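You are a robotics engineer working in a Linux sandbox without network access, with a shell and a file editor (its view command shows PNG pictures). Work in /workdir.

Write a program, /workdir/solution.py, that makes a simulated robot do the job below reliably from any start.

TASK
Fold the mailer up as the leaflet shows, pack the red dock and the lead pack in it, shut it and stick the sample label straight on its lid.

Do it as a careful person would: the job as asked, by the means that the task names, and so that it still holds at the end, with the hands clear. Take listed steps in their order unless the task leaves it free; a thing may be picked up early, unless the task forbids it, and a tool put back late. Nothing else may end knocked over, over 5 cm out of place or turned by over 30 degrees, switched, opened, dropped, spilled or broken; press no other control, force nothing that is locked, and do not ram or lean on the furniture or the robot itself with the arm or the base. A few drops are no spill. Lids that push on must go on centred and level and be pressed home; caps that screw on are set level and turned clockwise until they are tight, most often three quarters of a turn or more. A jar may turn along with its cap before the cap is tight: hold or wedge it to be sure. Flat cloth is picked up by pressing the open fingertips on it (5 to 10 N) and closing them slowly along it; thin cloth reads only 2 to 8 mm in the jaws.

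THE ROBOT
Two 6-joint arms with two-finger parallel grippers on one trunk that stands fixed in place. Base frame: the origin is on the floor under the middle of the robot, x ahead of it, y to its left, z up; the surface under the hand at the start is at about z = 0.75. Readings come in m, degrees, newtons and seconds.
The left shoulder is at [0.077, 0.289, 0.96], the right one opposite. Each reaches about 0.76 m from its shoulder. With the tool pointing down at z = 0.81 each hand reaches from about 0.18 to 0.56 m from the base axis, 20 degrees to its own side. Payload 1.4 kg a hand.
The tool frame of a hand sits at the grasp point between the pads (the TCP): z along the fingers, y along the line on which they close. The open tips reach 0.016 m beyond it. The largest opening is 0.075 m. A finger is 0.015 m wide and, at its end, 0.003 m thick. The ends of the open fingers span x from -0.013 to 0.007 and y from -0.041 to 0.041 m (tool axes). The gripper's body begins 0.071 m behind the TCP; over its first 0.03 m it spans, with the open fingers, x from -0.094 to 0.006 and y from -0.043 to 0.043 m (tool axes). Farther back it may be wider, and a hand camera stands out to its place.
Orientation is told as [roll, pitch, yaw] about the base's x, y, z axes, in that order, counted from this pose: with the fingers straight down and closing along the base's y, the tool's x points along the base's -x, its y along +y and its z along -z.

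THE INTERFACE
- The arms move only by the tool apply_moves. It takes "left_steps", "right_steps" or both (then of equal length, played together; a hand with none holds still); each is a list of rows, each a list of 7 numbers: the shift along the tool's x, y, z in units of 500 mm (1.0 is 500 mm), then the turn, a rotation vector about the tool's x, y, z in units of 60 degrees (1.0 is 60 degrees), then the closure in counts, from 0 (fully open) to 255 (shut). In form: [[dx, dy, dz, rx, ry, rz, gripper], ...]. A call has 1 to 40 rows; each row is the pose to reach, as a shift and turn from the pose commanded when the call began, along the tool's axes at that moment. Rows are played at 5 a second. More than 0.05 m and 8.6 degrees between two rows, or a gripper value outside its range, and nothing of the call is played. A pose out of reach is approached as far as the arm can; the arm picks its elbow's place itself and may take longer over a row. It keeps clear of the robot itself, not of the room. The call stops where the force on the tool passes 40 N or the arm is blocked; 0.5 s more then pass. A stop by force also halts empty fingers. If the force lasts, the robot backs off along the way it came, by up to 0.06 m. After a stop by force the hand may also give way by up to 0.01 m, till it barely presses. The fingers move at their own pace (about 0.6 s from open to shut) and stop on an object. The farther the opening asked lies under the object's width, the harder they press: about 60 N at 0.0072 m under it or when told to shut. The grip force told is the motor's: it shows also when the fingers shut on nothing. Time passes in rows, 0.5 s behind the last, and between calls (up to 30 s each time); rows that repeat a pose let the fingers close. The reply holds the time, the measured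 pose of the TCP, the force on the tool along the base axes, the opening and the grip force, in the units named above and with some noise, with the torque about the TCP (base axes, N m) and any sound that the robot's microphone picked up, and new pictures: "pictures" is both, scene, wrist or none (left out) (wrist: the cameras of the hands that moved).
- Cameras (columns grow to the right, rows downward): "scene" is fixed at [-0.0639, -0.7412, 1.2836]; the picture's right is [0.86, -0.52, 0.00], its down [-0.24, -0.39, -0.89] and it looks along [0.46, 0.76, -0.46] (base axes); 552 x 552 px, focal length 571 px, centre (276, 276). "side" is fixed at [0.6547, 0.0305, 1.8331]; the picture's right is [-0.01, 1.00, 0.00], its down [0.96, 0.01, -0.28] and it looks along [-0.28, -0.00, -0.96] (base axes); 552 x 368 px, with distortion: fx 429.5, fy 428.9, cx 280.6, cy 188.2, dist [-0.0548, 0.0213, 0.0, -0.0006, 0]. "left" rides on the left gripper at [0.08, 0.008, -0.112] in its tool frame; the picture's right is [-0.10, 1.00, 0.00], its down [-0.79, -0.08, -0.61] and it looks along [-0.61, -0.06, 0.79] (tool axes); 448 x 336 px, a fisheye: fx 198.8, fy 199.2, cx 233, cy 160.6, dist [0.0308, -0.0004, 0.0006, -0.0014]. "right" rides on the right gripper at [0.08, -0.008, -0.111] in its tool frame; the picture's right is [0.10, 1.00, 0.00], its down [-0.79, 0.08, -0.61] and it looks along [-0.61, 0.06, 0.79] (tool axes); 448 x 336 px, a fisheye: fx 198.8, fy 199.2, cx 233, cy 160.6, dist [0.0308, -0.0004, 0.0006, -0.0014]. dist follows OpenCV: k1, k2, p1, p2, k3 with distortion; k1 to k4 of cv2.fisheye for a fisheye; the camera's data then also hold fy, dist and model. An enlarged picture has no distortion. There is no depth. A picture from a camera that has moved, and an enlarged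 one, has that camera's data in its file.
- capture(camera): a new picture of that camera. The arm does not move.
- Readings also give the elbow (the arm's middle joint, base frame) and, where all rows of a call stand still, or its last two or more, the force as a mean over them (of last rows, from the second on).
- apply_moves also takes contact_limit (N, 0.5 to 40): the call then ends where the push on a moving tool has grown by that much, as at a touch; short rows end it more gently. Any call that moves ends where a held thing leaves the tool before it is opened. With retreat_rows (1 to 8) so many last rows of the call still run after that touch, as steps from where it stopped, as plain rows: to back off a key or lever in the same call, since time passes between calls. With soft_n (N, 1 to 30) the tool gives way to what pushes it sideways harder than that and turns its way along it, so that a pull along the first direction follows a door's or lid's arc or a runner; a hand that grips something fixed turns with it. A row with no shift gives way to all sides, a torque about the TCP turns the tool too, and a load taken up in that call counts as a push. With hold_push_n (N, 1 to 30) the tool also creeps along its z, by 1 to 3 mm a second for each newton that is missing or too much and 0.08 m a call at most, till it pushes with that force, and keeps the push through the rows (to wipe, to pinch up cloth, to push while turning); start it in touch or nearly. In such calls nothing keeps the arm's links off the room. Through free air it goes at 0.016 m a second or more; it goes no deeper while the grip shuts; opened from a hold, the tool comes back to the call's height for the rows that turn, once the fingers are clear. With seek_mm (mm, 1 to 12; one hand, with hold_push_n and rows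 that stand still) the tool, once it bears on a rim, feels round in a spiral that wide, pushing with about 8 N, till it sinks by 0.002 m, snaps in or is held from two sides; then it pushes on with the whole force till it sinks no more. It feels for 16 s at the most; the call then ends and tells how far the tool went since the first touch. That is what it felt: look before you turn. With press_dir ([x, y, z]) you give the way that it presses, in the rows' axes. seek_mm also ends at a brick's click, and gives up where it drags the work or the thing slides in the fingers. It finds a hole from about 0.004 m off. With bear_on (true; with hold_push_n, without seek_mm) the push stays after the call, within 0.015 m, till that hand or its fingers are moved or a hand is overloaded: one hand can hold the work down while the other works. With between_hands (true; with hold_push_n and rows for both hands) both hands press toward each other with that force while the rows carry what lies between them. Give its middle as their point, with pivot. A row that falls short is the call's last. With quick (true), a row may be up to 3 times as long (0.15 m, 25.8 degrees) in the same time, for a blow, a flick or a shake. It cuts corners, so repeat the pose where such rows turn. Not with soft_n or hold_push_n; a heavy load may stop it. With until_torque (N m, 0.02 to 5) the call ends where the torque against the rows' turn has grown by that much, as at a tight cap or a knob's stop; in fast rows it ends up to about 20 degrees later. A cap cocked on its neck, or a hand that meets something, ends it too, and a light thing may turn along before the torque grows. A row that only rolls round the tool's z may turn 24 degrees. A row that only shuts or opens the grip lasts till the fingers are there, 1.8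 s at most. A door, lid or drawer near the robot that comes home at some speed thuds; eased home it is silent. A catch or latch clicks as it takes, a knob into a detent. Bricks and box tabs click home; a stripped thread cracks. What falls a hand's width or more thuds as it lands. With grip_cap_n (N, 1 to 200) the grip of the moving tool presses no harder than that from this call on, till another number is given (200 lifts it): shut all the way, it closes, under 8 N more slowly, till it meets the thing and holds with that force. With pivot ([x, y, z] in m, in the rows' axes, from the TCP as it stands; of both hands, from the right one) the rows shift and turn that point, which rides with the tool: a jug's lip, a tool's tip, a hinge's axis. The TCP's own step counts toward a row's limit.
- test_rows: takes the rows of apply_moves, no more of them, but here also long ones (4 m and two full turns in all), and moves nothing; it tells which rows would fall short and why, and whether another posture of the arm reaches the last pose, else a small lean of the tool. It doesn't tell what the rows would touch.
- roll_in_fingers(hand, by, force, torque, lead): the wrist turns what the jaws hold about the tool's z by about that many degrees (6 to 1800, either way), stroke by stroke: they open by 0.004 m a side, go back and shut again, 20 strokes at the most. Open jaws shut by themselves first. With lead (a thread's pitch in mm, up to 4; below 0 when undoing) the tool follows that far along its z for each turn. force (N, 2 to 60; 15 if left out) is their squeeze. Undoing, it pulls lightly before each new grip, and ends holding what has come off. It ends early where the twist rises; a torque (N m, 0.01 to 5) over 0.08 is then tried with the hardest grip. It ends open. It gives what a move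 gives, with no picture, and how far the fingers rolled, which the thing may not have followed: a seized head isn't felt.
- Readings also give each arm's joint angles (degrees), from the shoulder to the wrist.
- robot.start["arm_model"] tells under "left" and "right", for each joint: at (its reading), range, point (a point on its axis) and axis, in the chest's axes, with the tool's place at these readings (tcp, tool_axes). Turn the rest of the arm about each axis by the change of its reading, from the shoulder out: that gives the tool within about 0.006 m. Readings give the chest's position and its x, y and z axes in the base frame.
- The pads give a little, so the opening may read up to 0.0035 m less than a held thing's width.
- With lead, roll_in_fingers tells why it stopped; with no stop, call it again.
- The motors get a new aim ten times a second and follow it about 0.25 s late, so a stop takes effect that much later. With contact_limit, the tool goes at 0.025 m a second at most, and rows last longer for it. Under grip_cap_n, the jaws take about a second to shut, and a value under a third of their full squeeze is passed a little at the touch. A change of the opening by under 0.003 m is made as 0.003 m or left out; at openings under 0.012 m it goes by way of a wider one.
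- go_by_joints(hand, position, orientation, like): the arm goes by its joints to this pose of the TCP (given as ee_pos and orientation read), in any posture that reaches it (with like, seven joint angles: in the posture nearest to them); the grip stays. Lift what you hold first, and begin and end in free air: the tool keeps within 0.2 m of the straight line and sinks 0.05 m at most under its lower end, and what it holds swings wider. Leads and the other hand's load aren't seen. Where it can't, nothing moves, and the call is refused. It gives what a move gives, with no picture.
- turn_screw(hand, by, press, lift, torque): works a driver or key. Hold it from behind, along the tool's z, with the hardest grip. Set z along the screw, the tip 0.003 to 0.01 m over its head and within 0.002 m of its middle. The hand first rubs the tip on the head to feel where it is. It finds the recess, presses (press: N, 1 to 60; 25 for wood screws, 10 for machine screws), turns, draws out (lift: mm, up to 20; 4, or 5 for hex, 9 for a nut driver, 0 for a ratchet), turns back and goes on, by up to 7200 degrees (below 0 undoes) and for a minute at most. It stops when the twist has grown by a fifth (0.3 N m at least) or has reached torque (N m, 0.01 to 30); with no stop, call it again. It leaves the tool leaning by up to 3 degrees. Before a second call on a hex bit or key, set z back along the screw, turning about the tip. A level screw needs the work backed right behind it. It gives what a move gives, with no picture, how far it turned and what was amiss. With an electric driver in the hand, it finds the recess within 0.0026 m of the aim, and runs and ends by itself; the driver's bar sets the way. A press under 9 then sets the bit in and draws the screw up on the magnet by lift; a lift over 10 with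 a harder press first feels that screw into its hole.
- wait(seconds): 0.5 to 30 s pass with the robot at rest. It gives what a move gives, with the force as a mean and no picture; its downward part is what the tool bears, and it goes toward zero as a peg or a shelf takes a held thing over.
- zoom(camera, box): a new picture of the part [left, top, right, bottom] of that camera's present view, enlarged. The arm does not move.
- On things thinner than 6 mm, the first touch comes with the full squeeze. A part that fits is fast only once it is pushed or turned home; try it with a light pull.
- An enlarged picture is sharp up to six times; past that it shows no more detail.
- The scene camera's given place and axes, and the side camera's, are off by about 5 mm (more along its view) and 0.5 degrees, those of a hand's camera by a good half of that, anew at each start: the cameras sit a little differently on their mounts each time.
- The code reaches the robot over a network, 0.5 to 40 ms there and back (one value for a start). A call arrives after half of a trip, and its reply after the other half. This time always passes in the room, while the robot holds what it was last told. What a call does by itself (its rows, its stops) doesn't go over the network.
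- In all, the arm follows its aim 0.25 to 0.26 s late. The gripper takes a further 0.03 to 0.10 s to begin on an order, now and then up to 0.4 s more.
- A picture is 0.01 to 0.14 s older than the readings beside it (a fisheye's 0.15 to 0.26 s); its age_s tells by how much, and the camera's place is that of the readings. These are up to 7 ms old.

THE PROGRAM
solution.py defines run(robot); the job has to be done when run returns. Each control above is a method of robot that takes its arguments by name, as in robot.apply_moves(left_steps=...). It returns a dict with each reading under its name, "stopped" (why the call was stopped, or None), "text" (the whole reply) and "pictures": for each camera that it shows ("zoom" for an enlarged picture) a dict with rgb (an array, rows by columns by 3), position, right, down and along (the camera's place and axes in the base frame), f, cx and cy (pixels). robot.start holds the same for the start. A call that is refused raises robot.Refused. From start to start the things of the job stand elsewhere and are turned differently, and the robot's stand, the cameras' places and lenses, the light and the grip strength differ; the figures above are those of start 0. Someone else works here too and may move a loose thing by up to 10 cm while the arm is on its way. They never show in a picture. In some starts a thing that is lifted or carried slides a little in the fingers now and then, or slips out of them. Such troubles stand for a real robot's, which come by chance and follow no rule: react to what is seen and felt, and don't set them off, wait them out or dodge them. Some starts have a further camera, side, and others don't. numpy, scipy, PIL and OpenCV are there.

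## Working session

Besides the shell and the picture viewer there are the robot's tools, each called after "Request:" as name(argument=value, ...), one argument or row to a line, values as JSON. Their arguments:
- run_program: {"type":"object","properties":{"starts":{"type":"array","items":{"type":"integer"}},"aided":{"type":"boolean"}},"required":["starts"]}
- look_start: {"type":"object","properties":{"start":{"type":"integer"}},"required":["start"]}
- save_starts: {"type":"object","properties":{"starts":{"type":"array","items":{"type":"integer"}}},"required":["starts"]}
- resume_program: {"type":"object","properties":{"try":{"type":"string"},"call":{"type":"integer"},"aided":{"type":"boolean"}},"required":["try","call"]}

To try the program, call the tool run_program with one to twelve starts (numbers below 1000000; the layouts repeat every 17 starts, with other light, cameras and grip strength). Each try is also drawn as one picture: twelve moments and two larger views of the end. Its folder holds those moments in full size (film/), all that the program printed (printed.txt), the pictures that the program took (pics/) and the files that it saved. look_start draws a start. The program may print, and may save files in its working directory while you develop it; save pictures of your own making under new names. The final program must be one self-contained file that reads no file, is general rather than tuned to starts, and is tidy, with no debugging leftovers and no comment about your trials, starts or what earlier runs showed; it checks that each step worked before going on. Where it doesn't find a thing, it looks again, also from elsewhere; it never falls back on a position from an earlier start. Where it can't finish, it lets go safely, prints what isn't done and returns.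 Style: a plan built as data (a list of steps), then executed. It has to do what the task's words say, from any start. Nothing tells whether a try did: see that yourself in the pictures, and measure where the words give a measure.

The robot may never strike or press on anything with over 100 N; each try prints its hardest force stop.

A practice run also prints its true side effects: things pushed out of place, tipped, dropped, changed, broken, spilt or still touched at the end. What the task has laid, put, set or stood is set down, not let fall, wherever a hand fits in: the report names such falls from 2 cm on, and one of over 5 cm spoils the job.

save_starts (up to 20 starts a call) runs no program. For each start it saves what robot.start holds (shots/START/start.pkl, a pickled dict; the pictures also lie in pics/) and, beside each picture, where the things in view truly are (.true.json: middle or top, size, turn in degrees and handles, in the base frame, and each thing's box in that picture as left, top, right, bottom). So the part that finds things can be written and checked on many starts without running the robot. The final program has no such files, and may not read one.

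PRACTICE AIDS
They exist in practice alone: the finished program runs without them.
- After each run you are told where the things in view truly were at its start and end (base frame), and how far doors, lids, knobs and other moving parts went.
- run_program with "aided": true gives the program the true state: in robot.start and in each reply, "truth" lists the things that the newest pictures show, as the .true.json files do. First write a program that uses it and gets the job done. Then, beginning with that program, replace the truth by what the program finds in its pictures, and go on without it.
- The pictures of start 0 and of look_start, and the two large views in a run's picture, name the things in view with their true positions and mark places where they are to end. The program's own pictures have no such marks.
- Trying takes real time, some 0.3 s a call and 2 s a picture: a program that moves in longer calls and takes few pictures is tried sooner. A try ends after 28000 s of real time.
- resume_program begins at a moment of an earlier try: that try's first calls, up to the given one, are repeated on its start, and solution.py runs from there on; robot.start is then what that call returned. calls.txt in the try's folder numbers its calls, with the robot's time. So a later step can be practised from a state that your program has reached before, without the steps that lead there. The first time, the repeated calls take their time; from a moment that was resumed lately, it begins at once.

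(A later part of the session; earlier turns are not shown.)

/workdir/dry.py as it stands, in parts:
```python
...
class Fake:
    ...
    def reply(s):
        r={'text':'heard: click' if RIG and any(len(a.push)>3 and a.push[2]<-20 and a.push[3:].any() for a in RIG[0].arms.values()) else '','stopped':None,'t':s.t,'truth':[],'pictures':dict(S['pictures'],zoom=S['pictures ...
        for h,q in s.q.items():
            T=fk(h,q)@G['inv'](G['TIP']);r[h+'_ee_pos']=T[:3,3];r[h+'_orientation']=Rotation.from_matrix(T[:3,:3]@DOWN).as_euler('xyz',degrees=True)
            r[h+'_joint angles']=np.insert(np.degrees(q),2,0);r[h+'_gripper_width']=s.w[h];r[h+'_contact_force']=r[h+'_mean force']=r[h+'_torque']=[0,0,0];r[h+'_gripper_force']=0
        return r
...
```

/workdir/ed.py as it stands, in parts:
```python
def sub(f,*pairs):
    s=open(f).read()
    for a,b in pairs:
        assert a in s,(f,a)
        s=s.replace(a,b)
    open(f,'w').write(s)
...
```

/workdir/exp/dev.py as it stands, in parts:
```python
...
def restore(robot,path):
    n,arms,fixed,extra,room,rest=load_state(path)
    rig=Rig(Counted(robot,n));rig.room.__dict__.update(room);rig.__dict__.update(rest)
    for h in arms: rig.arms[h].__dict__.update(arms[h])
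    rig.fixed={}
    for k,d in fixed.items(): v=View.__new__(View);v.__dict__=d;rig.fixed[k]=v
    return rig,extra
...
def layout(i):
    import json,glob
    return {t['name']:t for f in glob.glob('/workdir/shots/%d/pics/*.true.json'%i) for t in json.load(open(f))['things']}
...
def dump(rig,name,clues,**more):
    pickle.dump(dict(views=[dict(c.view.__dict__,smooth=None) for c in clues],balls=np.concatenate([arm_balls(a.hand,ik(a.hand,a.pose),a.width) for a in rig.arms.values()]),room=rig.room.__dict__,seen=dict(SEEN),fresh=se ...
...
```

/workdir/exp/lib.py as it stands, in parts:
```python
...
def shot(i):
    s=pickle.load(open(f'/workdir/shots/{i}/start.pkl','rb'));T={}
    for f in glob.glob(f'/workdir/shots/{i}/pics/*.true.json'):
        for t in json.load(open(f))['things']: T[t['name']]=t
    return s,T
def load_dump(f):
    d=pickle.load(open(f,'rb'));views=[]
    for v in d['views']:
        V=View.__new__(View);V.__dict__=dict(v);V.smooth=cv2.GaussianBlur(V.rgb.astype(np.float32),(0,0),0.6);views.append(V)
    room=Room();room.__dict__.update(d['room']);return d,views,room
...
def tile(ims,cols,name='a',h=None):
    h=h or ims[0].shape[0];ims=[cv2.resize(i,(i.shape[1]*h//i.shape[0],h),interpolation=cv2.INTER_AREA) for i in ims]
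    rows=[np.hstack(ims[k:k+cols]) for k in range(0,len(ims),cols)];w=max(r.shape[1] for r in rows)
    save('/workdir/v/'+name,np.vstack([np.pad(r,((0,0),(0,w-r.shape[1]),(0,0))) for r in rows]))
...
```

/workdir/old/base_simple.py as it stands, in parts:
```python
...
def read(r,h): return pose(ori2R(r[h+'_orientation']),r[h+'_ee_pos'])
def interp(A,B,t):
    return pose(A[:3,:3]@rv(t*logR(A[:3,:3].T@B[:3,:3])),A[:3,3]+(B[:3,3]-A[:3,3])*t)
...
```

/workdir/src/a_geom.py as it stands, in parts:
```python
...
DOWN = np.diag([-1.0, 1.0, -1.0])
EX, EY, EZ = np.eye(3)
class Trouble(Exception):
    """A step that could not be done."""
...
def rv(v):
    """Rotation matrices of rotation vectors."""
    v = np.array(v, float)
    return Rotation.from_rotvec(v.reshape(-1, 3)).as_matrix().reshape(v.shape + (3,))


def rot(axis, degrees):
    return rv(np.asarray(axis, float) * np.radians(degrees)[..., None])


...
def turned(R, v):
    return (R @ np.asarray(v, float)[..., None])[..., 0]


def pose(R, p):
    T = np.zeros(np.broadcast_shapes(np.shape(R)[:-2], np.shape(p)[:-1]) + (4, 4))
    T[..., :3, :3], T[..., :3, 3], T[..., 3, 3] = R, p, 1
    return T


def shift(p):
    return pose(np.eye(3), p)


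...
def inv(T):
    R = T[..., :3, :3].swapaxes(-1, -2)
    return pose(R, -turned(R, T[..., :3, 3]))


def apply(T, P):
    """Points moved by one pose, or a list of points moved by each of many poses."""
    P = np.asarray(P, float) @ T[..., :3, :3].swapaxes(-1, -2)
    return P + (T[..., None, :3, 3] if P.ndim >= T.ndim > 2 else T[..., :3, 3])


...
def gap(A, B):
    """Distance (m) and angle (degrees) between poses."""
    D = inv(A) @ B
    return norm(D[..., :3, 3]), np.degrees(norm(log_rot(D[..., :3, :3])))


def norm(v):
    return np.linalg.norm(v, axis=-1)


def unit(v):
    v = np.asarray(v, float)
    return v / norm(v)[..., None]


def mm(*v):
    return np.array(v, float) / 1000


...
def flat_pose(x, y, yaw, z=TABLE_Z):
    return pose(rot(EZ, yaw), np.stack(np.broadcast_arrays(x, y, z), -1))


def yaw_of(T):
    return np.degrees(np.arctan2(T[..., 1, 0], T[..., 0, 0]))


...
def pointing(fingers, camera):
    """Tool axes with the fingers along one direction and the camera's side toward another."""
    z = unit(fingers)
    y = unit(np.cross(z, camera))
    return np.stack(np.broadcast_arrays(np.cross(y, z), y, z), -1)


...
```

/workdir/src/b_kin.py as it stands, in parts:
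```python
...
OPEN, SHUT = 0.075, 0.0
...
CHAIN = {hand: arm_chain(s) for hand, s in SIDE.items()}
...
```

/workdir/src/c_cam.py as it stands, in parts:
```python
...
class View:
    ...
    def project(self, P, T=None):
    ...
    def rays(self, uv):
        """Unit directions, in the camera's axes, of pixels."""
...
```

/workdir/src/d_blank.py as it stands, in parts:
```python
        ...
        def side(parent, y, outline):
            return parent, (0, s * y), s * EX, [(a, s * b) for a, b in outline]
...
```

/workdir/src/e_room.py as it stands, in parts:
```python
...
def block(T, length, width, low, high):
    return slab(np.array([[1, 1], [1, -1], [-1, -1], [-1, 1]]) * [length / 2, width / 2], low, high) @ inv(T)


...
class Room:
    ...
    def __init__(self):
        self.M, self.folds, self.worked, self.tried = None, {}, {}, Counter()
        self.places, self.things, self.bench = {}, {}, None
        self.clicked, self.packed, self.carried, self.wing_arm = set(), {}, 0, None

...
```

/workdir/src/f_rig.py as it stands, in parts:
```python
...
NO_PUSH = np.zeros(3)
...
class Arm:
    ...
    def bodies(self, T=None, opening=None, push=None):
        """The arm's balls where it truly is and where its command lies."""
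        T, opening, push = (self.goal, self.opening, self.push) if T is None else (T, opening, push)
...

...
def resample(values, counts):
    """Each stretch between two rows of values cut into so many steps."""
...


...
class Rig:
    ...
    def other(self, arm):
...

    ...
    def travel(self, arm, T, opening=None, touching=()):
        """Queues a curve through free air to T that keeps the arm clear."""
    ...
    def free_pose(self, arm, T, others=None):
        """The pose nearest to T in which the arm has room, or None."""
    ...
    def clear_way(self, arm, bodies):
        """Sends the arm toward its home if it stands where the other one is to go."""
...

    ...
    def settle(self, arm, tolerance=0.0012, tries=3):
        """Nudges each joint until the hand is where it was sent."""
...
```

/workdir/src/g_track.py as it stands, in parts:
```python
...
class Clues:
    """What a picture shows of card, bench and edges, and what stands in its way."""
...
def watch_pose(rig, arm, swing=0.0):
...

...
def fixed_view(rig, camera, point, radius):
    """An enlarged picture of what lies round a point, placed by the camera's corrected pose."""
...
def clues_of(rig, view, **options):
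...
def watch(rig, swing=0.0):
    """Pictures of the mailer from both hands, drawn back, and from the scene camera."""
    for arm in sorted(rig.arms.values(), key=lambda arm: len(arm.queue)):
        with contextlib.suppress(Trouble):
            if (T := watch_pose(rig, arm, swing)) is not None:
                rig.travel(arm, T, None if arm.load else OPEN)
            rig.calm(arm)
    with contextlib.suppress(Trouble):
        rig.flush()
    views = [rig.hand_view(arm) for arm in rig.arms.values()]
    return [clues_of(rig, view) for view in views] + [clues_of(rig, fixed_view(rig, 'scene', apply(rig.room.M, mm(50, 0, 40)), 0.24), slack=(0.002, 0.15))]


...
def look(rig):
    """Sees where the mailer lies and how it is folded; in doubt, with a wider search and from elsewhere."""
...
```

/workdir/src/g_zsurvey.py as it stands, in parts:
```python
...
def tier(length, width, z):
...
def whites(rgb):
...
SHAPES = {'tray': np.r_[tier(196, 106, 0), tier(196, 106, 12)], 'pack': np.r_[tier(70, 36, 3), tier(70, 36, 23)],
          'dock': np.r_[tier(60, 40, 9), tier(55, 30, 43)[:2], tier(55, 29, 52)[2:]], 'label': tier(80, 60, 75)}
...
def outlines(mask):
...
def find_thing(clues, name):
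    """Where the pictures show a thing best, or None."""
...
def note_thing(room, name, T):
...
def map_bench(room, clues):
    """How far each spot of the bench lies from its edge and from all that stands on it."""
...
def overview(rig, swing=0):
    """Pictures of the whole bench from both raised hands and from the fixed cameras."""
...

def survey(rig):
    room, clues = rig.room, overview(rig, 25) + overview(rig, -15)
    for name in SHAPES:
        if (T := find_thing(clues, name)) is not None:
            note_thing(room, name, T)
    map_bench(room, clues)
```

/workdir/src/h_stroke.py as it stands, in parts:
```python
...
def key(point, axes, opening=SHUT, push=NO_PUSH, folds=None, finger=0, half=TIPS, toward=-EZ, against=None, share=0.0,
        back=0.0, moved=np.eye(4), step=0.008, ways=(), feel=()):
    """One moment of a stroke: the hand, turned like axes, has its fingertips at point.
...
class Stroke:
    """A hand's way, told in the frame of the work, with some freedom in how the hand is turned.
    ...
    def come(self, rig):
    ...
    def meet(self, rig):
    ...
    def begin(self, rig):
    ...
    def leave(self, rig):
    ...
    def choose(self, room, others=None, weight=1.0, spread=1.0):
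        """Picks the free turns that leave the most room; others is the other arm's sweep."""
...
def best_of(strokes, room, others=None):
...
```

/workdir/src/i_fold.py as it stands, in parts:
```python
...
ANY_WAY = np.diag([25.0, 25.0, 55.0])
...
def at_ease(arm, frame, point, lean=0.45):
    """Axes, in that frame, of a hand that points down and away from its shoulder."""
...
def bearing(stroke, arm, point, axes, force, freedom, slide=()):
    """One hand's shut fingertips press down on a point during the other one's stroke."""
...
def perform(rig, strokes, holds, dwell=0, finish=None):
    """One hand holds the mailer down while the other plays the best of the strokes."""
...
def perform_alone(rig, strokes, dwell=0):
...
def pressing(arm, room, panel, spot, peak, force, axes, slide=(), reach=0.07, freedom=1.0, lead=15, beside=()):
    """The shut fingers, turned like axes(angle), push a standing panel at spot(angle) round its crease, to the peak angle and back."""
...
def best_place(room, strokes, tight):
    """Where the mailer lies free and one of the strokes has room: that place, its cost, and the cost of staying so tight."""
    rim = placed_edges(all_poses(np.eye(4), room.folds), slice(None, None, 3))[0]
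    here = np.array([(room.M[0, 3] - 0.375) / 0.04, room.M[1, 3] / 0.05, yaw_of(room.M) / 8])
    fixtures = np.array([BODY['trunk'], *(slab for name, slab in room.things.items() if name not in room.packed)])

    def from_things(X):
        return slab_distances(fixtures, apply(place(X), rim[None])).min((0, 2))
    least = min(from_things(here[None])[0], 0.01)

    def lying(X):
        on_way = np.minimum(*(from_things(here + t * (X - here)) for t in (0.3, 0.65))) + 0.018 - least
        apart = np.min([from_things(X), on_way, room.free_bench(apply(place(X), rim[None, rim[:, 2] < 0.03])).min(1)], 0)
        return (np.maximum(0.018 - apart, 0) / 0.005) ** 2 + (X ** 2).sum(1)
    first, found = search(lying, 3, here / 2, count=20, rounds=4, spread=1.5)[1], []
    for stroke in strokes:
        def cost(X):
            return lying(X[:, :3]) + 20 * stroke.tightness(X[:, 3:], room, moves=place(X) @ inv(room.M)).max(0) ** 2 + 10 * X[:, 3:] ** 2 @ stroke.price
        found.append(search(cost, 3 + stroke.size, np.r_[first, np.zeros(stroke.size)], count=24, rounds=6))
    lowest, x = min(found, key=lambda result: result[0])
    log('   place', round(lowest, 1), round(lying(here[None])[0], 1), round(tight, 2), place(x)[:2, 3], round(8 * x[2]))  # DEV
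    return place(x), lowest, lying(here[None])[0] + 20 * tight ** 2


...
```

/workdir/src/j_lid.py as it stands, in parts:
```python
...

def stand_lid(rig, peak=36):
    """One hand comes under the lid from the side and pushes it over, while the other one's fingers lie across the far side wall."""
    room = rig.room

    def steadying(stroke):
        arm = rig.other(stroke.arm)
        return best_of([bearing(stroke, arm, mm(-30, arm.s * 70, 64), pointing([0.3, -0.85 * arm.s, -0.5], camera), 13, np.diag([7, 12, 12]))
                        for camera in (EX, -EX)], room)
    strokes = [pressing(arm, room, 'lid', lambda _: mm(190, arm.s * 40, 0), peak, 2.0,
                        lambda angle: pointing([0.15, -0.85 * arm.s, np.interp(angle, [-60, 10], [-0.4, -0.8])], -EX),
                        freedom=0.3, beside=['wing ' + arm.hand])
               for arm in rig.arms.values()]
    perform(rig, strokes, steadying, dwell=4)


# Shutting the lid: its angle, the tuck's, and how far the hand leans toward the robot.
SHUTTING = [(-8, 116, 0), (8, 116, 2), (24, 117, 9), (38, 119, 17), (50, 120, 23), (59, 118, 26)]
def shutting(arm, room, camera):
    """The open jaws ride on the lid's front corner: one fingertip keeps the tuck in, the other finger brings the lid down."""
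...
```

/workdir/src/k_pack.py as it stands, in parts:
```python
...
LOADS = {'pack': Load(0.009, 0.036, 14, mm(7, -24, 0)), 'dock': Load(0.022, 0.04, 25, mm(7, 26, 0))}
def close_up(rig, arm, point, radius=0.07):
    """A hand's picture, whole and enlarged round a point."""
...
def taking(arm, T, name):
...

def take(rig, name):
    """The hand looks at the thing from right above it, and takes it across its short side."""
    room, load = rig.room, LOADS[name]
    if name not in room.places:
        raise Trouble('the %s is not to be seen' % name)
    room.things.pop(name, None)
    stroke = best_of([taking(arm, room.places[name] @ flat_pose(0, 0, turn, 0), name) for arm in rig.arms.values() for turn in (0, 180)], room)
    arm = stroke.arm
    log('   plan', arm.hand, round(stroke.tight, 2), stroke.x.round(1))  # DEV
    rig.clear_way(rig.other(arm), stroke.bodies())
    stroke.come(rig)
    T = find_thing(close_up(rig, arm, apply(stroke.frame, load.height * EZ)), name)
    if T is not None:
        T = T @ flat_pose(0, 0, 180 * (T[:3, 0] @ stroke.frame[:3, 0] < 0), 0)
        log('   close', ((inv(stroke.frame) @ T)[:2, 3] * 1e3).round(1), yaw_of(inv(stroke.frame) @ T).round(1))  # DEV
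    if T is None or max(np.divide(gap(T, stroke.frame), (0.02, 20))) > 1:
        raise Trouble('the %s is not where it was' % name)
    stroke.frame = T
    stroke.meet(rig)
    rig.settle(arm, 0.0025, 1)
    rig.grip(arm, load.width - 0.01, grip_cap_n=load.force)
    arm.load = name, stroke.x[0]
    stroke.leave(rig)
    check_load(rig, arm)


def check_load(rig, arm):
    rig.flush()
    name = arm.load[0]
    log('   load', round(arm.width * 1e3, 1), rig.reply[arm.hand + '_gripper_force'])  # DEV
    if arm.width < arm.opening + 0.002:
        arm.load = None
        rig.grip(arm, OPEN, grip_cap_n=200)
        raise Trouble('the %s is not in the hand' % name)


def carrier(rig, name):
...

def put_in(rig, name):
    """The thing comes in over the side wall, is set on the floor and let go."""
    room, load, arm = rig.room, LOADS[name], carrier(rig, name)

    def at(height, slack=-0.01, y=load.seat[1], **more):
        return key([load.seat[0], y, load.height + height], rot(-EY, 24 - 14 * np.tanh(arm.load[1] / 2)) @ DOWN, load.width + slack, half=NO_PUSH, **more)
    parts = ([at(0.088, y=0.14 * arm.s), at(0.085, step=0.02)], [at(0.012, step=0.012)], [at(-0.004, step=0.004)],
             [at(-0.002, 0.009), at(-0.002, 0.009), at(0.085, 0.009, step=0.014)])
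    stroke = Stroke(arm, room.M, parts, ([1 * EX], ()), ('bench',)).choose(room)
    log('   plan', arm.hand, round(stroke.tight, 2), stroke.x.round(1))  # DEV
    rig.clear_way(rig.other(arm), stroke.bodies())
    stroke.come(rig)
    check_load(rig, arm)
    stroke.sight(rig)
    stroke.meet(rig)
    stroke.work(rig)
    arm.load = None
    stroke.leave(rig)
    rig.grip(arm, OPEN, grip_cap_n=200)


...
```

```bash
cd /workdir && cat ed.py exp/lib.py dry.py | head -120; cat exp/k1.py exp/k3.py; ls runs/07[012]*/ | head -40
```

```text
def sub(f,*pairs):
    s=open(f).read()
    for a,b in pairs:
        assert a in s,(f,a)
        s=s.replace(a,b)
    open(f,'w').write(s)
def block(f,first,nxt,new):
    s=open(f).read();a=s.index(first);b=s.index(nxt,a+1) if nxt else len(s)
    open(f,'w').write(s[:a]+new+s[b:])
import glob,pickle,json,os,time,sys
for _f in sorted(glob.glob('/workdir/src/[a-x]_*.py')): exec(compile(open(_f).read(),_f,'exec'))
exec(open('/workdir/exp/dev.py').read())
def shot(i):
    s=pickle.load(open(f'/workdir/shots/{i}/start.pkl','rb'));T={}
    for f in glob.glob(f'/workdir/shots/{i}/pics/*.true.json'):
        for t in json.load(open(f))['things']: T[t['name']]=t
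    return s,T
def load_dump(f):
    d=pickle.load(open(f,'rb'));views=[]
    for v in d['views']:
        V=View.__new__(View);V.__dict__=dict(v);V.smooth=cv2.GaussianBlur(V.rgb.astype(np.float32),(0,0),0.6);views.append(V)
    room=Room();room.__dict__.update(d['room']);return d,views,room
def overlay(V,M,folds,col=(0,255,0),k=2,im=None):
    im=cv2.resize(V.rgb,None,fx=k,fy=k,interpolation=cv2.INTER_CUBIC) if im is None else im
    for n,T in panel_poses(M,folds).items():
        o=PANELS[n][3];P=resample(np.r_[o,o[:1]],[6]*len(o));uv=(V.project(apply(T,P))+.5)*k-.5
        cv2.polylines(im,[np.int32(np.clip(uv,-3000,3000)*8)],True,col,1,cv2.LINE_AA,3)
    return im
def tile(ims,cols,name='a',h=None):
    h=h or ims[0].shape[0];ims=[cv2.resize(i,(i.shape[1]*h//i.shape[0],h),interpolation=cv2.INTER_AREA) for i in ims]
    rows=[np.hstack(ims[k:k+cols]) for k in range(0,len(ims),cols)];w=max(r.shape[1] for r in rows)
    save('/workdir/v/'+name,np.vstack([np.pad(r,((0,0),(0,w-r.shape[1]),(0,0))) for r in rows]))
def pic(f):
    d=json.load(open(f[:-4]+'.json'));d['rgb']=cv2.imread(f)[...,::-1];return View(d)
def cal_clues(run,side=False):
    A=pickle.load(open('/workdir/runs/%s/auto.pkl'%run,'rb'));last=min(n for n in A if pickle.loads(A[n])[4]['M'] is not None)
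    class R: start=shot(3)[0];Refused=Exception
    end,_=restore(R,'%s@%d'%(run,last));out=[]
    for f in sorted(glob.glob('/workdir/runs/%s/pics/*.png'%run)):
        n,cam=os.path.basename(f)[:-4].split('_');n=int(n)
        if 0<n<last and cam!='zoom' and (side or cam!='side'):
            rig,_=restore(R,'%s@%d'%(run,max(k for k in A if k<=n)));V=pic(f)
            for h,a in rig.arms.items(): a.offset,a.mount=end.arms[h].offset,end.arms[h].mount
            if cam in SIDE: a=rig.arms[cam];V.T=a.pose@a.mount@inv(a.told)@V.told
            else: V.T=end.fixed[cam].T
            out.append(clues_of(rig,V))
    return end,out
"""dry.py RUN/ck.pkl : runs solution.py on an ideal fake robot (reach check only)"""
import sys,pickle,io,contextlib,traceback,os
import numpy as np
G={'__name__':'sol'};exec(compile(open('/workdir/solution.py').read(),'solution.py','exec'),G)
globals().update({k:G[k] for k in('fk','ik','pose','rv','Rotation','DOWN','FRICTION','BACKLASH')})
n,arms,fixed,extra,*_=G['load_state'](sys.argv[1])
S=pickle.load(open('/workdir/shots/9/start.pkl','rb'))
class Fake:
    class Refused(Exception): pass
    def __init__(s):
        s.q={h:a['q'].copy() for h,a in arms.items()};s.t=0;s.w={h:a['width'] for h,a in arms.items()};s.start=s.reply()
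    def reply(s):
        r={'text':'heard: click' if RIG and any(len(a.push)>3 and a.push[2]<-20 and a.push[3:].any() for a in RIG[0].arms.values()) else '','stopped':None,'t':s.t,'truth':[],'pictures':dict(S['pictures'],zoom=S['pictures']['scene'])}
        for h,q in s.q.items():
            T=fk(h,q)@G['inv'](G['TIP']);r[h+'_ee_pos']=T[:3,3];r[h+'_orientation']=Rotation.from_matrix(T[:3,:3]@DOWN).as_euler('xyz',degrees=True)
            r[h+'_joint angles']=np.insert(np.degrees(q),2,0);r[h+'_gripper_width']=s.w[h];r[h+'_contact_force']=r[h+'_mean force']=r[h+'_torque']=[0,0,0];r[h+'_gripper_force']=0
        return r
    def apply_moves(s,**k):
        for h in s.q:
            if h+'_steps' in k:
                rows=np.array(k[h+'_steps']);assert len(rows)<=40
                Ds=[np.eye(4)]+[pose(rv(np.radians(60*r[3:6])),0.5*r[:3]) for r in rows]
                for A,B in zip(Ds,Ds[1:]):
                    d,a=G['gap'](A,B)
                    if d>0.05 or a>8.6: print('ROW TOO LONG',h,d,a)
                s.w[h]=0.075*(1-rows[-1,6]/255);n=len(rows)
                s.q[h]=RIG[0].arms[h].aim.copy()
        s.t+=0.5+0.2*n
        return s.reply()
    def __getattr__(s,k): return lambda **kw:s.reply()
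RIG=[];_i=G['Rig'].__init__
def init(self,*a): _i(self,*a);RIG[:]=[self]
G['Rig'].__init__=init;G['hand_error']=lambda *a:np.eye(4)
def _look(rig): G['watch'](rig);rig.room.worked={};G['report'](rig)
G['look']=_look
G['close_up']=lambda rig,*a:rig
G['find_thing']=lambda rig,name:rig.room.places.get(name)
G['check_load']=lambda *a:0
os.makedirs('/tmp/dry',exist_ok=True);os.chdir('/tmp/dry')
f=Fake();out=io.StringIO()
try:
    with contextlib.redirect_stdout(out): G['run'](f)
    print('dry ok, t=%.0f'%f.t, out.getvalue()[-int(sys.argv[2]):] if len(sys.argv)>2 else '')
except Exception: print(out.getvalue()[-300:]);print(''.join(traceback.format_exc().splitlines(True)[3:])[-700:])
for l in out.getvalue().splitlines():
    if 'TOO LONG' in l or 'CLASH' in l: print(l)
def main(robot):
    if RESUME: rig,X=restore(robot,RESUME)
    else: rig=Rig(Counted(robot));calibrate(rig);survey(rig)
    if rig.room.bench is None: rig.room.bench=np.ones((9,9))
    WATCH[:]=['front','back']
    execute(rig,PLAN)
def lab(rig): return [(t['centre'],t['yaw'],t['tilt'],t['foot_top_z']) for t in rig.reply.get('truth',[]) if 'e label' in t['name']]
def main(robot):
    global snap
    rig,X=restore(robot,RESUME)
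    room=rig.room;a,b=rig.left,rig.right
    def snap(rig):
        log('      ',lab(rig))
        fzoom(rig,'scene',apply(room.M,mm(-10,-20,85)),0.07,'f%03d_scene'%rig.robot.n)
    rig.travel(b,home_pose(b))
    s=laying(a,room.M@LABEL_SEAT,(1,0),48).choose(room)
    rig.move(a,s.poses()[0]);close_up(rig,a,apply(room.M,mm(0,0,65)));snap(rig)
    s.sight(rig)
    s.work(rig)
    checkpoint(rig,'laid')
    for n in range(s.leaves,len(s.keys)): s.play(rig,n,n+1);rig.flush();snap(rig)
    rig.rise(a);rig.flush();snap(rig)
runs/070_start19/:
auto.pkl
calls.txt
feed.png
film
film.png
leaf.png
leaf8.png
log.txt
pics
printed.txt
solution.py

runs/071_start19/:
auto.pkl
calls.txt
ck_held.pkl
close_636.pkl
f638_scene.png
f640_scene.png
f642_scene.png
f644_scene.png
f646_scene.png
f648_scene.png
f650_scene.png
f652_scene.png
f654_scene.png
f656_scene.png
film
film.png
log.txt
pics
printed.txt
solution.py

runs/072_start19/:
auto.pkl
calls.txt
ck_laid.pkl
close_661.pkl
```

```bash
cd /workdir && cat > src/l_label.py <<'EOF'


# ---------------------------------------------------------------- the label
LABEL, LABEL_SEAT, ON_FEEDER = tier(80, 60, 0)[[0, 1, 3, 2]], shift(mm(0, -20, 65.2)), shift(mm(0, 0, 75))
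# A grasp of the label's end tells the camera's side, and how the fingers are turned on the label.
LABEL_GRASPS = [(camera, turn) for camera in (1, -1) for turn in (0, 15, -15, 30, -30, -45)]


def fit_label(clues, T, spread):
    """The label's pose near T, from its outline in the pictures, or None. spread tells how far it may be shifted (mm) and turned."""
    def placed(x):
        return T @ pose(rv(np.radians((x * spread)[3:])), (x * spread)[:3] / 1000)

    def misfit(x, view, rays):
        corners = apply(placed(x), LABEL) - view.T[:3, 3]
        sides, middle = unit(np.cross(corners, np.roll(corners, -1, 0))), corners.mean(0)
        return 1000 * norm(middle) * ((rays @ sides.T * -np.sign(sides @ middle)).max(1) + 0.5 / view.f[0])

    def fit(seen):
        return least_squares(lambda x: np.concatenate([x] + [0.5 * misfit(x, *s) for s in seen]), np.zeros(6), loss='soft_l1', f_scale=0.25, max_nfev=25)
    seen = []
    for c in clues:
        expected, found = c.view.project(apply(T, LABEL)), [(12.0, None)]
        area = cv2.contourArea(np.float32(expected)) + 1
        for outline in (outline for mask in whites(c.view.smooth) for outline in outlines(mask & (c.maps[..., 2] > 0))):
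            if 0.6 < cv2.contourArea(outline) / area < 1.5 and norm(outline.mean(0) - expected.mean(0)) ** 2 < area:
                sight = c.view, c.view.rays(outline[np.linspace(0, len(outline) - 1, 80).astype(int)]) @ c.view.T[:3, :3].T
                found.append((fit([sight]).cost, sight))
        log('   label fits', sorted(round(f[0], 1) for f in found))  # DEV
        seen += filter(None, [min(found, key=lambda f: f[0])[1]])
    if seen: log('   label', (fit(seen).x * spread).round(1))  # DEV
    return placed(fit(seen).x) if seen else None


def label_key(grasp, slope, x, z, opening=SHUT, **more):
    """The lower fingertip at x and z from the middle of the label's near end."""
    camera, turn = grasp
    axes = rot(EY, slope) @ rot(EZ, turn) @ pointing(EX, camera * EY)
    return key(mm(x - 40, 0, z), axes, opening, finger=-np.sign(axes[2, 1]), half=NO_PUSH, **more)


def peeling(arm, T, grasp):
    """The lower finger gets under the label's free end and lifts it as the jaws shut; then the hand peels it off."""
    def at(*place, **more):
        return label_key(grasp, 40, *place, **more)
    parts = ([at(-6, -4, 0.034, back=0.038)], [at(-6, -4, 0.034, back=-0.012), at(0, 0, 0.03, back=-0.012, step=0.003)],
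             [at(0, 6, 0.02, back=-0.012, step=0.003), at(11, 3, 0.008, step=0.003), at(13, 6, step=0.002), at(13, 6)]
             + [at(13 + 0.3 * h, 6 + h, step=0.004) for h in (12, 25, 40, 55, 85)], [at(38, 98)])
    stroke = Stroke(arm, T, parts, ([12 * EY], ()), ('label', 'feeder'), reach=0.05)
    stroke.grasp = grasp
    return stroke


def laying(arm, room, grasp):
    """The label's far end meets the lid first, and the hand swings down about it."""
    def at(angle, *opening, **more):
        x, _, z = rot(EY, angle) @ (-66.5 * EX)
        return label_key(grasp, 48, 80 + x, z, *opening, **more)
    parts = ([at(62, moved=shift(0.025 * EZ))], [], [at(angle, step=0.004) for angle in (62, 48, 34, 20, 6)],
             [at(6, 0.012), at(6, 0.012), at(6, 0.012, moved=shift(mm(-18, 0, 1)), step=0.003), at(6, 0.012, moved=shift(mm(-30, 0, 35)))])
    return Stroke(arm, room.M @ LABEL_SEAT, parts, ([5 * EY], ()), ('lid',))


def label_grasps(rig, room):
    """The ways to peel the label, each with the way to lay it that goes with it, the best first."""
    T = room.places['label'] @ ON_FEEDER
    arm = min(rig.arms.values(), key=lambda arm: norm(T[:3, 3] - CHAIN[arm.hand][0][0]))
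    ways = [(peeling(arm, T, grasp).choose(room), laying(arm, room, grasp).choose(room)) for grasp in LABEL_GRASPS]
    return sorted(ways, key=lambda way: way[0].cost + way[1].cost + (way[0].grasp[1] / 90) ** 2)


def peel_label(rig):
    """The hand looks at the label from close by before it takes it."""
    room = rig.room
    stroke = label_grasps(rig, located(rig, 'label'))[0][0]
    arm = stroke.arm
    log('   plan', arm.hand, stroke.grasp, round(stroke.tight, 2), stroke.x.round(1))  # DEV
    rig.clear_way(rig.other(arm), stroke.bodies())
    stroke.come(rig)
    clues = close_up(rig, arm, stroke.frame[:3, 3])
    stroke.frame = fit_label(clues, found_again(room, clues, 'label') @ ON_FEEDER, (6, 6, 5, 1, 1, 5))
    if stroke.frame is None:
        raise Trouble('the label cannot be made out')
    stroke.meet(rig)
    rig.settle(arm, 0.002, 2)
    arm.load = 'label', stroke.grasp
    del room.things['label'], room.places['label']
    stroke.work(rig)
    stroke.leave(rig)


def stick_label(rig):
    """The other hand and the scene camera see how the label sits in the fingers before it is laid."""
    room = rig.room
    if not carrier(rig, 'label'):
        peel_label(rig)
    arm = carrier(rig, 'label')
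    stroke = laying(arm, room, arm.load[1]).choose(room)
    log('   plan', arm.hand, round(stroke.tight, 2), stroke.x.round(1))  # DEV
    rig.clear_way(rig.other(arm), stroke.bodies())
    stroke.begin(rig)
    grip = label_key(arm.load[1], -4, 13.5, 0)
    held = arm.pose @ inv(pose(grip['axes'], grip['point']))
    clues = close_up(rig, rig.other(arm), held[:3, 3])[1:] + [clues_of(rig, fixed_view(rig, 'scene', held[:3, 3], 0.09))]
    dump(rig, 'held', clues, held=held, truth=rig.reply.get('truth'))  # DEV
    fit_label(clues, held, (6, 6, 4, 3, 8, 8))
    stroke.work(rig)
    arm.load = None
    stroke.leave(rig)


def dabbing(arm, room):
    """The fingertips press the label down spot by spot, from its far end on."""
    axes, spots = at_ease(arm, room.M, np.zeros(3)), [apply(room.label, mm(x, y, 0)) for x in (30, 10, -10, -30) for y in (0, 20, -20)]
    work = [key(spot + height * EZ, axes, push=-push * EZ, step=step)
            for spot in spots for height, push, step in ((0.012, 0, 0.015), (0.004, 0, 0.005), (0, 8, 0.002), (0.012, 0, 0.006))]
    parts = [key(spots[0] + height * EZ, axes) for height in (0.06, 0.03)], [], work, [key(spots[-1] + 0.06 * EZ, axes, step=0.015)]
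    return Stroke(arm, room.M, parts, (0.4 * ANY_WAY, ()), ('lid', 'tuck', 'front', 'back', 'wing left', 'wing right'))


def press_label(rig):
    perform_alone(rig, [dabbing(arm, rig.room) for arm in rig.arms.values()])
    rig.room.pressed = True


def look_at_label(rig):
    room = rig.room
    T = fit_label(look_down(rig, 0.065), room.M @ LABEL_SEAT, (15, 15, 2, 1, 3, 15))
    room.label = None if T is None else flat_pose(*(inv(room.M) @ T)[:2, 3], yaw_of(inv(room.M) @ T), LABEL_SEAT[2, 3])
EOF
cat > /tmp/t.py <<'EOF'
exec(open('/workdir/exp/lib.py').read())
log=print
d,views,room=load_dump('runs/071_start19/close_636.pkl')
clues=[Clues(v,d['balls'],room.things.values()) for v in views]
print([(t['centre'],t['yaw'],t['foot_top_z']) for t in d['truth'] if 'e label' in t['name']], (room.M@inv(d['trueM']))[:2,3], yaw_of(room.M@inv(d['trueM'])))
T=find_thing(clues,'label')@ON_FEEDER;print(T[:3,3],yaw_of(T))
t=time.time();T=fit_label(clues,T,(6,6,5,1,1,5));print(T[:3,3],yaw_of(T),time.time()-t)
EOF
python3 /tmp/t.py
```

```text
Traceback (most recent call last):
  File "/tmp/t.py", line 5, in <module>
    print([(t['centre'],t['yaw'],t['foot_top_z']) for t in d['truth'] if 'e label' in t['name']], (room.M@inv(d['trueM']))[:2,3], yaw_of(room.M@inv(d['trueM'])))
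                                                                                                          ~~~^^^^^^^^^^^^
  File "/workdir/src/a_geom.py", line 61, in inv
    R = T[..., :3, :3].swapaxes(-1, -2)
        ~^^^^^^^^^^^^^
TypeError: 'NoneType' object is not subscriptable
```

```bash
cd /workdir && sed -i "s/^print(\[(t.*/print([(t['centre'],t['yaw'],t['foot_top_z']) for t in d['truth'] if 'e label' in t['name']])/" /tmp/t.py && python3 /tmp/t.py; cat runs/071_start19/log.txt | head -20; python3 - <<'EOF'
exec(open('/workdir/exp/lib.py').read())
print(sorted({(tuple(layout(i)['sample label']['size']),tuple(layout(i)['sample label']['foot_top_z'])) for i in range(17) if 'sample label' in layout(i)}))
EOF
```

```text
[([0.545, 0.19, 0.825], -109.0, [0.824, 0.826])]
   find label 1.8
[0.532 0.197 0.825] -18.575656942948267
   label fits [np.float64(8.8), 12.0, np.float64(22.0)]
   label fits [np.float64(8.6), np.float64(10.7), 12.0, np.float64(27.4), np.float64(33.1)]
   label [ 1.1 -0.6 -2.4  1.   1.4 -0. ]
[0.533 0.196 0.823] -18.60996908649003 0.29235053062438965
0.0
why left [0.]
   find label 1.8
[0.532 0.197 0.75 ] -18.575656942948267
       [([0.545, 0.19, 0.825], -109.0, 0, [0.825, 0.826]), ([0.585, 0.176, 0.787], -109.0, 0, [0.75, 0.825])] [-2.2  0.6  0.6]
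     3 @640 [1. 0. 4.] []  []  w 20 20
       [([0.545, 0.19, 0.825], -109.0, 0, [0.825, 0.826]), ([0.585, 0.176, 0.787], -109.0, 0, [0.75, 0.825])] [ 2.  -1.2 -2.4]
     4 @642 [2. 0. 5.] []  []  w 8 8
       [([0.545, 0.19, 0.828], -109.0, 0, [0.825, 0.831]), ([0.585, 0.176, 0.787], -109.0, 0, [0.75, 0.825])] [ 2.9 -0.6 -1.9]
     5 @644 [ -5.  -0. -12.] []  []  w 0 0
       [([0.549, 0.188, 0.839], -109.0, 17, [0.825, 0.853]), ([0.585, 0.176, 0.787], -109.0, 0, [0.75, 0.825])] [ 0.6 -0.7 -0.3]
     6 @646 [-4.  0. -6.] []  []  w 0 0
       [([0.549, 0.188, 0.835], -109.0, 1, [0.825, 0.845]), ([0.585, 0.176, 0.787], -109.0, 0, [0.75, 0.825])] [ 1.7 -0.7  1.1]
     7 @648 [-2. -0. -1.] []  []  w 0 0
       [([0.55, 0.188, 0.839], -109.0, 19, [0.825, 0.854]), ([0.585, 0.176, 0.787], -109.0, 0, [0.75, 0.825])] [ 1.3 -0.6 -2. ]
     8 @650 [ 1. -0.  3.] []  []  w 0 0
       [([0.549, 0.188, 0.844], -108.0, 26, [0.825, 0.863]), ([0.585, 0.176, 0.787], -109.0, 0, [0.75, 0.825])] [ 0.8 -0.4 -2.7]
     9 @652 [2. 1. 5.] []  []  w 0 0
       [([0.549, 0.188, 0.851], -108.0, 40, [0.825, 0.877]), ([0.585, 0.176, 0.787], -109.0, 0, [0.75, 0.825])] [ 0.4  1.8 -2.9]
     10 @654 [1. 0. 4.] []  []  w 0 0
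[((0.06, 0.08, 0.0), (0.824, 0.826))]
```

```bash
cd /workdir && cat >> /tmp/t.py <<'EOF'
ims=[]
for c in clues:
    im=c.view.rgb.copy()
    for o in outlines(whites(c.view.smooth)[1]&(c.maps[...,2]>0)): im[o[:,1],o[:,0]]=(255,0,0)
    uv=c.view.project(apply(T,resample(np.r_[LABEL,LABEL[:1]],[8]*4)))
    for p in uv: cv2.circle(im,tuple(np.int32(p.round())),1,(0,255,0),-1)
    ims.append(im)
tile(ims,2)
EOF
rm -f v/a.png; python3 /tmp/t.py >/dev/null
```

```text
(no output)
```

View /workdir/v/a.png

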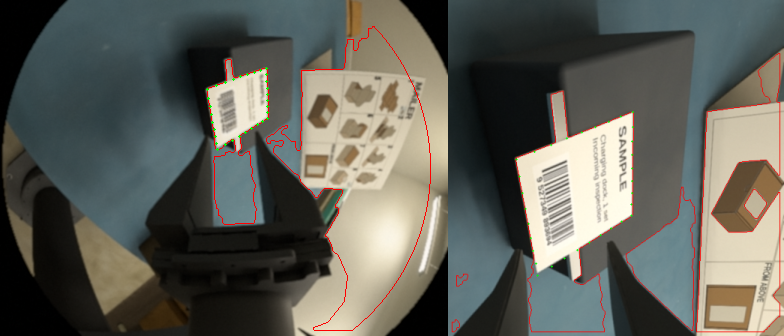

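```bash
cd /workdir && python3 - <<'EOF'
from ed import *
f='src/l_label.py'
block(f,'    def fit(seen):','def label_key','''    def fit(seen):
        x = np.zeros(6)
        for loss in ('soft_l1', 'cauchy'):
            x = least_squares(lambda x: np.concatenate([0.3 * x] + [misfit(x, *s) for s in seen]), x, loss=loss, f_scale=0.5, max_nfev=15).x
        return x
    seen = []
    for c in clues:
        expected, found = c.view.project(apply(T, LABEL)), [(0.55, None)]
        area = cv2.contourArea(np.float32(expected)) + 1
        for outline in (outline for mask in whites(c.view.smooth) for outline in outlines(mask & (c.maps[..., 2] > 0))):
            if 0.6 < cv2.contourArea(outline) / area < 1.5 and norm(outline.mean(0) - expected.mean(0)) ** 2 < area:
                sight = c.view, c.view.rays(outline[np.linspace(0, len(outline) - 1, 80).astype(int)]) @ c.view.T[:3, :3].T
                found.append((np.exp(-misfit(fit([sight]), *sight) ** 2).mean(), sight))
        log('   label fits', np.round(sorted(f[0] for f in found), 2))  # DEV
        seen += filter(None, [max(found, key=lambda f: f[0])[1]])
    if seen: log('   label', (fit(seen) * spread).round(1))  # DEV
    return placed(fit(seen)) if seen else None


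''')
block(f,'def label_grasps','def stick_label','''def label_ways(rig):
    """The ways to peel the label, each with the way to lay it that goes with it, the best first."""
    room, T = rig.room, located(rig, 'label') @ ON_FEEDER
    arm = nearest_arm(rig, T)
    ways = [(peeling(arm, T, grasp).choose(room), laying(arm, room, grasp).choose(room)) for grasp in LABEL_GRASPS]
    return sorted(ways, key=lambda way: way[0].cost + way[1].cost + (way[0].grasp[1] / 90) ** 2)


def peel_label(rig):
    """The hand looks at the label from close by before it takes it."""
    room, stroke = rig.room, label_ways(rig)[0][0]
    arm = stroke.arm
    log('   plan', arm.hand, stroke.grasp, round(stroke.tight, 2), stroke.x.round(1))  # DEV
    rig.clear_way(rig.other(arm), stroke.bodies())
    stroke.come(rig)
    clues = close_up(rig, arm, stroke.frame[:3, 3])
    stroke.frame = fit_label(clues, found_again(room, clues, 'label', room.places['label']) @ ON_FEEDER, (6, 6, 5, 1, 1, 5))
    if stroke.frame is None:
        raise Trouble('the label cannot be made out')
    stroke.meet(rig)
    rig.settle(arm, 0.002, 2)
    arm.load = 'label', stroke.grasp
    forget(room, 'label')
    stroke.work(rig)
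    stroke.leave(rig)


''')
sub(f,("return label_key(grasp, 48, 80 + x, z, *opening, **more)","return label_key(grasp, 48, 80 + x, z, *opening, folds=SHUT_LID, **more)"),
 ("return label_key(grasp, 40, *place, **more)","return label_key(grasp, 40, *place, folds=SHUT_LID, **more)"))
f='src/j_lid.py'
sub(f,("# Shutting the lid:","SHUT_LID = dict.fromkeys(('lid', 'tuck', 'wing left', 'wing right'), 90.0)\n# Shutting the lid:"))
f='src/g_zsurvey.py'
block(f,'def survey',None,'''def survey(rig):
    room, clues = rig.room, overview(rig, 25) + overview(rig, -15)
    for name in SHAPES:
        if name not in room.packed and (T := find_thing(clues, name)) is not None:
            note_thing(room, name, T)
    map_bench(room, clues)


def located(rig, name):
    """Where a thing is, after a new look round if that is not known."""
    if name not in rig.room.places:
        survey(rig)
    if name not in rig.room.places:
        raise Trouble('the %s is not to be seen' % name)
    return rig.room.places[name]


def forget(room, name):
    room.places.pop(name, None)
    room.things.pop(name, None)


def found_again(room, clues, name, expected):
    """A thing's exact place in close pictures, if that is about where it was expected."""
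    if (T := find_thing(clues, name)) is None:
        forget(room, name)
        raise Trouble('the %s is gone' % name)
    T = T @ flat_pose(0, 0, 180 * (T[:3, 0] @ expected[:3, 0] < 0), 0)
    log('   close', ((inv(expected) @ T)[:2, 3] * 1e3).round(1), yaw_of(inv(expected) @ T).round(1))  # DEV
    note_thing(room, name, T)
    if max(np.divide(gap(T, expected), (0.02, 20))) > 1:
        raise Trouble('the %s is not where it was' % name)
    return T


def nearest_arm(rig, T):
    return min(rig.arms.values(), key=lambda arm: norm(T[:3, 3] - CHAIN[arm.hand][0][0]))
''')
f='src/k_pack.py'
block(f,'def take(','def check_load','''def take(rig, name):
    """The hand looks at the thing from right above it, and takes it across its short side."""
    room, load, T = rig.room, LOADS[name], located(rig, name)
    room.things.pop(name, None)
    stroke = best_of([taking(arm, T @ flat_pose(0, 0, turn, 0), name) for arm in rig.arms.values() for turn in (0, 180)], room)
    arm = stroke.arm
    log('   plan', arm.hand, round(stroke.tight, 2), stroke.x.round(1))  # DEV
    rig.clear_way(rig.other(arm), stroke.bodies())
    stroke.come(rig)
    stroke.frame = found_again(room, close_up(rig, arm, apply(T, load.height * EZ)), name, stroke.frame)
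    stroke.meet(rig)
    rig.settle(arm, 0.0025, 1)
    rig.grip(arm, load.width - 0.01, grip_cap_n=load.force)
    arm.load = name, 24 - 14 * np.tanh(stroke.x[0] / 2)
    forget(room, name)
    stroke.leave(rig)
    check_load(rig, arm)


''')
block(f,'def put_in(',None,'''def putting(arm, room, name, lean=24):
    """The thing comes in over the side wall, is set on the floor and let go."""
    load = LOADS[name]

    def at(height, slack=-0.01, y=load.seat[1], **more):
        return key([load.seat[0], y, load.height + height], rot(-EY, lean) @ DOWN, load.width + slack, half=NO_PUSH, **more)
    parts = ([at(0.088, y=0.14 * arm.s), at(0.085, step=0.02)], [at(0.012, step=0.012)], [at(-0.004, step=0.004)],
             [at(-0.002, 0.009), at(-0.002, 0.009), at(0.085, 0.009, step=0.014)])
    return Stroke(arm, room.M, parts, ([1 * EX], ()), ('bench',))


def pack(rig, name):
    if not carrier(rig, name):
        take(rig, name)
    arm = carrier(rig, name)
    stroke = putting(arm, rig.room, *arm.load).choose(rig.room)
    log('   plan', arm.hand, round(stroke.tight, 2), stroke.x.round(1))  # DEV
    rig.clear_way(rig.other(arm), stroke.bodies())
    stroke.come(rig)
    check_load(rig, arm)
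    stroke.sight(rig)
    stroke.meet(rig)
    stroke.work(rig)
    arm.load = None
    stroke.leave(rig)
    rig.grip(arm, OPEN, grip_cap_n=200)


def look_down(rig, height):
    """Close pictures of the mailer from above, after a look at how it lies."""
    look(rig)
    arm = nearest_arm(rig, rig.room.M)
    arm = rig.other(arm) if arm.load else arm
    if not rig.other(arm).load and (T := rig.free_pose(arm, rig.room.M @ pose(DOWN, mm(20, 0, 190)))) is not None:
        rig.clear_way(rig.other(arm), arm.bodies(T, OPEN, NO_PUSH))
        rig.travel(arm, T)
    return close_up(rig, arm, apply(rig.room.M, height * EZ), 0.065)


def look_inside(rig):
    """Notes what lies in its place in the mailer, clear of the wings and the tuck."""
    room, clues = rig.room, look_down(rig, 0.02)
    for name in LOADS:
        if not carrier(rig, name) and (T := find_thing(clues, name)) is not None:
            log('   inside', name, ((inv(room.M) @ T)[:2, 3] * 1e3).round(1), yaw_of(inv(room.M) @ T).round(1))  # DEV
            note_thing(room, name, T)
            room.packed.discard(name)
            if (abs(apply(inv(room.M) @ T, SHAPES[name]) - mm(7, 0, 0))[:, :2] < mm(46, 63)).all():
                room.packed.add(name)
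                forget(room, name)
''')
sub('src/e_room.py',("self.clicked, self.packed, self.carried, self.wing_arm = set(), {}, 0, None","self.clicked, self.packed, self.carried, self.wing_arm = set(), set(), 0, None\n        self.label, self.pressed = None, False"))
sub('src/i_fold.py',("*(slab for name, slab in room.things.items() if name not in room.packed)","*room.things.values()"))
sub('src/g_track.py',("""            if (T := watch_pose(rig, arm, swing)) is not None:
                rig.travel(arm, T, None if arm.load else OPEN)""","""            if not arm.load and (T := watch_pose(rig, arm, swing)) is not None:
                rig.travel(arm, T, OPEN)"""))
f='src/j_lid.py'
block(f,'def stand_lid','SHUT_LID =','''def steadying(rig):
    """The other hand's fingers lie across the side wall on its side during a stroke."""
    def hold(stroke):
        arm = rig.other(stroke.arm)
        return best_of([bearing(stroke, arm, mm(-30, arm.s * 70, 64), pointing([0.3, -0.85 * arm.s, -0.5], camera), 13, np.diag([7, 12, 12]))
                        for camera in (EX, -EX)], rig.room)
    return hold


def standing(arm, room, peak=36):
    """The hand comes under the lid from the side and pushes it over."""
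    return pressing(arm, room, 'lid', lambda _: mm(190, arm.s * 40, 0), peak, 2.0,
                    lambda angle: pointing([0.15, -0.85 * arm.s, np.interp(angle, [-60, 10], [-0.4, -0.8])], -EX), freedom=0.3, beside=['wing ' + arm.hand])


def stand_lid(rig):
    perform(rig, [standing(arm, rig.room) for arm in rig.arms.values()], steadying(rig), dwell=4)


''')
sub('exp/dev.py',("    for h in arms: rig.arms","    rig.room.packed=set(rig.room.packed)\n    for h in arms: rig.arms"))
EOF
python3 /tmp/t.py
cat > exp/feas3.py <<'EOF'
exec(open('/workdir/exp/lib.py').read())
log=lambda *a:0
class R: start=shot(3)[0];Refused=Exception
rig,_=restore(R,'063_start19@520');room=rig.room;room.things={}
for a in rig.arms.values(): a.offset=np.zeros(6)
print({k:round(v) for k,v in room.folds.items()})
L,Rr=rig.left,rig.right
for x,y,yaw in [(x,y,w) for w in (10,0,-10,-20) for x,y in((.35,0),(.38,0),(.41,0),(.44,0),(.39,.05),(.39,-.05))]:
    room.M=flat_pose(x,y,yaw);room.folds['lid']=-58
    put=[max(putting(a,room,n,l).choose(room).tight for n in LOADS) for a in (Rr,L) for l in (16,30)]
    st=[standing(a,room).choose(room).tight for a in (L,Rr)]
    room.folds['lid']=7
    sh=[best_of([shutting(a,room,c) for c in (EY,-EY)],room).tight for a in (L,Rr)]
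    la=[laying(L,room,g).choose(room).tight for g in((1,0),(1,15),(1,30),(-1,-15),(-1,-30),(-1,-45))]
    print(x,y,yaw,'put',np.round(put,1),'stand',np.round(st,1),'shut',np.round(sh,1),'lay',np.round(la,1))
EOF
python3 exp/feas3.py
```

```text
[([0.545, 0.19, 0.825], -109.0, [0.824, 0.826])]
   find label 1.8
[0.532 0.197 0.825] -18.575656942948267
   label fits [0.55 0.7  0.79]
   label fits [0.45 0.49 0.55 0.81 0.87]
   label [ 3.4 -1.6 -4.9  1.1  0.3  0.1]
[0.535 0.195 0.82 ] -18.5212778993992 0.3825812339782715
{'front': 89, 'back': 90, 'lid': -60, 'tuck': 82, 'front ear left': 90, 'back ear left': 90, 'wing left': 97, 'outer left': 92, 'top left': 90, 'inner left': 90, 'front ear right': 90, 'back ear right': 90, 'wing right': 98, 'outer right': 90, 'top right': 90, 'inner right': 90}
0.35 0 10 put [1.5 0.4 1.5 0.4] stand [0.6 0.2] shut [0.  0.1] lay [0.  0.  3.6 3.5 2.3 2. ]
0.38 0 10 put [1.5 0.4 1.5 0.4] stand [0.2 0.4] shut [0.  0.2] lay [0.  0.  3.6 3.  1.9 1.8]
0.41 0 10 put [1.5 0.4 1.5 0.4] stand [0.3 0.3] shut [0.1 0.5] lay [0.  0.  3.5 2.6 1.7 1.8]
0.44 0 10 put [1.5 0.4 1.5 0.4] stand [0.2 0.7] shut [0.1 0.6] lay [0.  0.  3.8 2.3 1.5 1.7]
0.39 0.05 10 put [1.5 0.4 1.5 0.4] stand [0.5 0.2] shut [0.  0.5] lay [0.  0.  1.7 2.4 1.5 1.7]
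0.39 -0.05 10 put [1.5 0.4 1.5 0.4] stand [0.2 0.5] shut [0.1 0.1] lay [0.  2.2 5.  3.2 2.1 1.9]
0.35 0 0 put [1.5 0.4 1.5 0.4] stand [0.2 0.2] shut [0. 0.] lay [0.  0.  1.5 2.3 1.4 1.7]
0.38 0 0 put [1.5 0.4 1.5 0.4] stand [0.3 0.2] shut [0.1 0. ] lay [0.  0.  1.5 1.9 1.1 1.7]
0.41 0 0 put [1.5 0.4 1.5 0.4] stand [0.4 0.2] shut [0.1 0.1] lay [0.  0.  1.9 1.5 0.9 1.7]
0.44 0 0 put [1.5 0.4 1.5 0.4] stand [0.2 0.4] shut [0.4 0.4] lay [0.  0.  2.2 1.3 0.7 1.7]
0.39 0.05 0 put [1.5 0.4 1.5 0.4] stand [0.1 0.2] shut [0.1 0.2] lay [0.  0.  0.  1.3 0.7 1.7]
0.39 -0.05 0 put [1.5 0.4 1.5 0.4] stand [0.1 0.2] shut [0.1 0.1] lay [0.  0.  3.4 2.1 1.3 1.7]
0.35 0 -10 put [1.5 0.4 1.5 0.4] stand [0.5 0.4] shut [0.1 0. ] lay [0.  0.  0.3 1.2 0.6 1.7]
0.38 0 -10 put [1.5 0.4 1.5 0.4] stand [0.2 0.3] shut [0.2 0.1] lay [0.  0.  0.  0.9 0.4 1.7]
0.41 0 -10 put [1.5 0.4 1.5 0.4] stand [0.4 0.4] shut [0.5 0.1] lay [0.  0.  0.  0.6 0.3 1.7]
0.44 0 -10 put [1.5 0.4 1.5 0.4] stand [0.5 0.3] shut [0.6 0.1] lay [0.  0.  0.  0.4 0.1 1.7]
0.39 0.05 -10 put [1.5 0.4 1.5 0.4] stand [0.6 0.3] shut [0.1 0.1] lay [0.  0.  0.  0.4 0.1 1.7]
0.39 -0.05 -10 put [1.5 0.4 1.5 0.4] stand [0.3 0. ] shut [0.4 0. ] lay [0.  0.  1.8 1.1 0.6 1.7]
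0.35 0 -20 put [1.5 0.9 1.5 0.4] stand [0.4 0.4] shut [0.3 0. ] lay [0.  0.1 0.9 0.3 0.1 1.7]
0.38 0 -20 put [1.5 0.4 1.5 0.4] stand [0.5 0.4] shut [0.2 0. ] lay [0.  0.  0.  0.1 0.1 1.7]
0.41 0 -20 put [1.5 0.4 1.5 0.4] stand [0.5 0.3] shut [0.5 0. ] lay [0.  0.  0.  0.  0.1 1.7]
0.44 0 -20 put [1.5 0.4 1.5 0.4] stand [0.3 0.3] shut [1.5 0.1] lay [0.  0.  0.  0.  0.1 1.7]
0.39 0.05 -20 put [1.5 0.4 1.5 0.4] stand [0.6 0.2] shut [0.2 0. ] lay [0.  0.  0.  0.  0.1 1.7]
0.39 -0.05 -20 put [1.5 0.4 1.5 0.4] stand [1.  0.4] shut [0.5 0. ] lay [0.  0.  0.  0.3 0.1 1.7]
```

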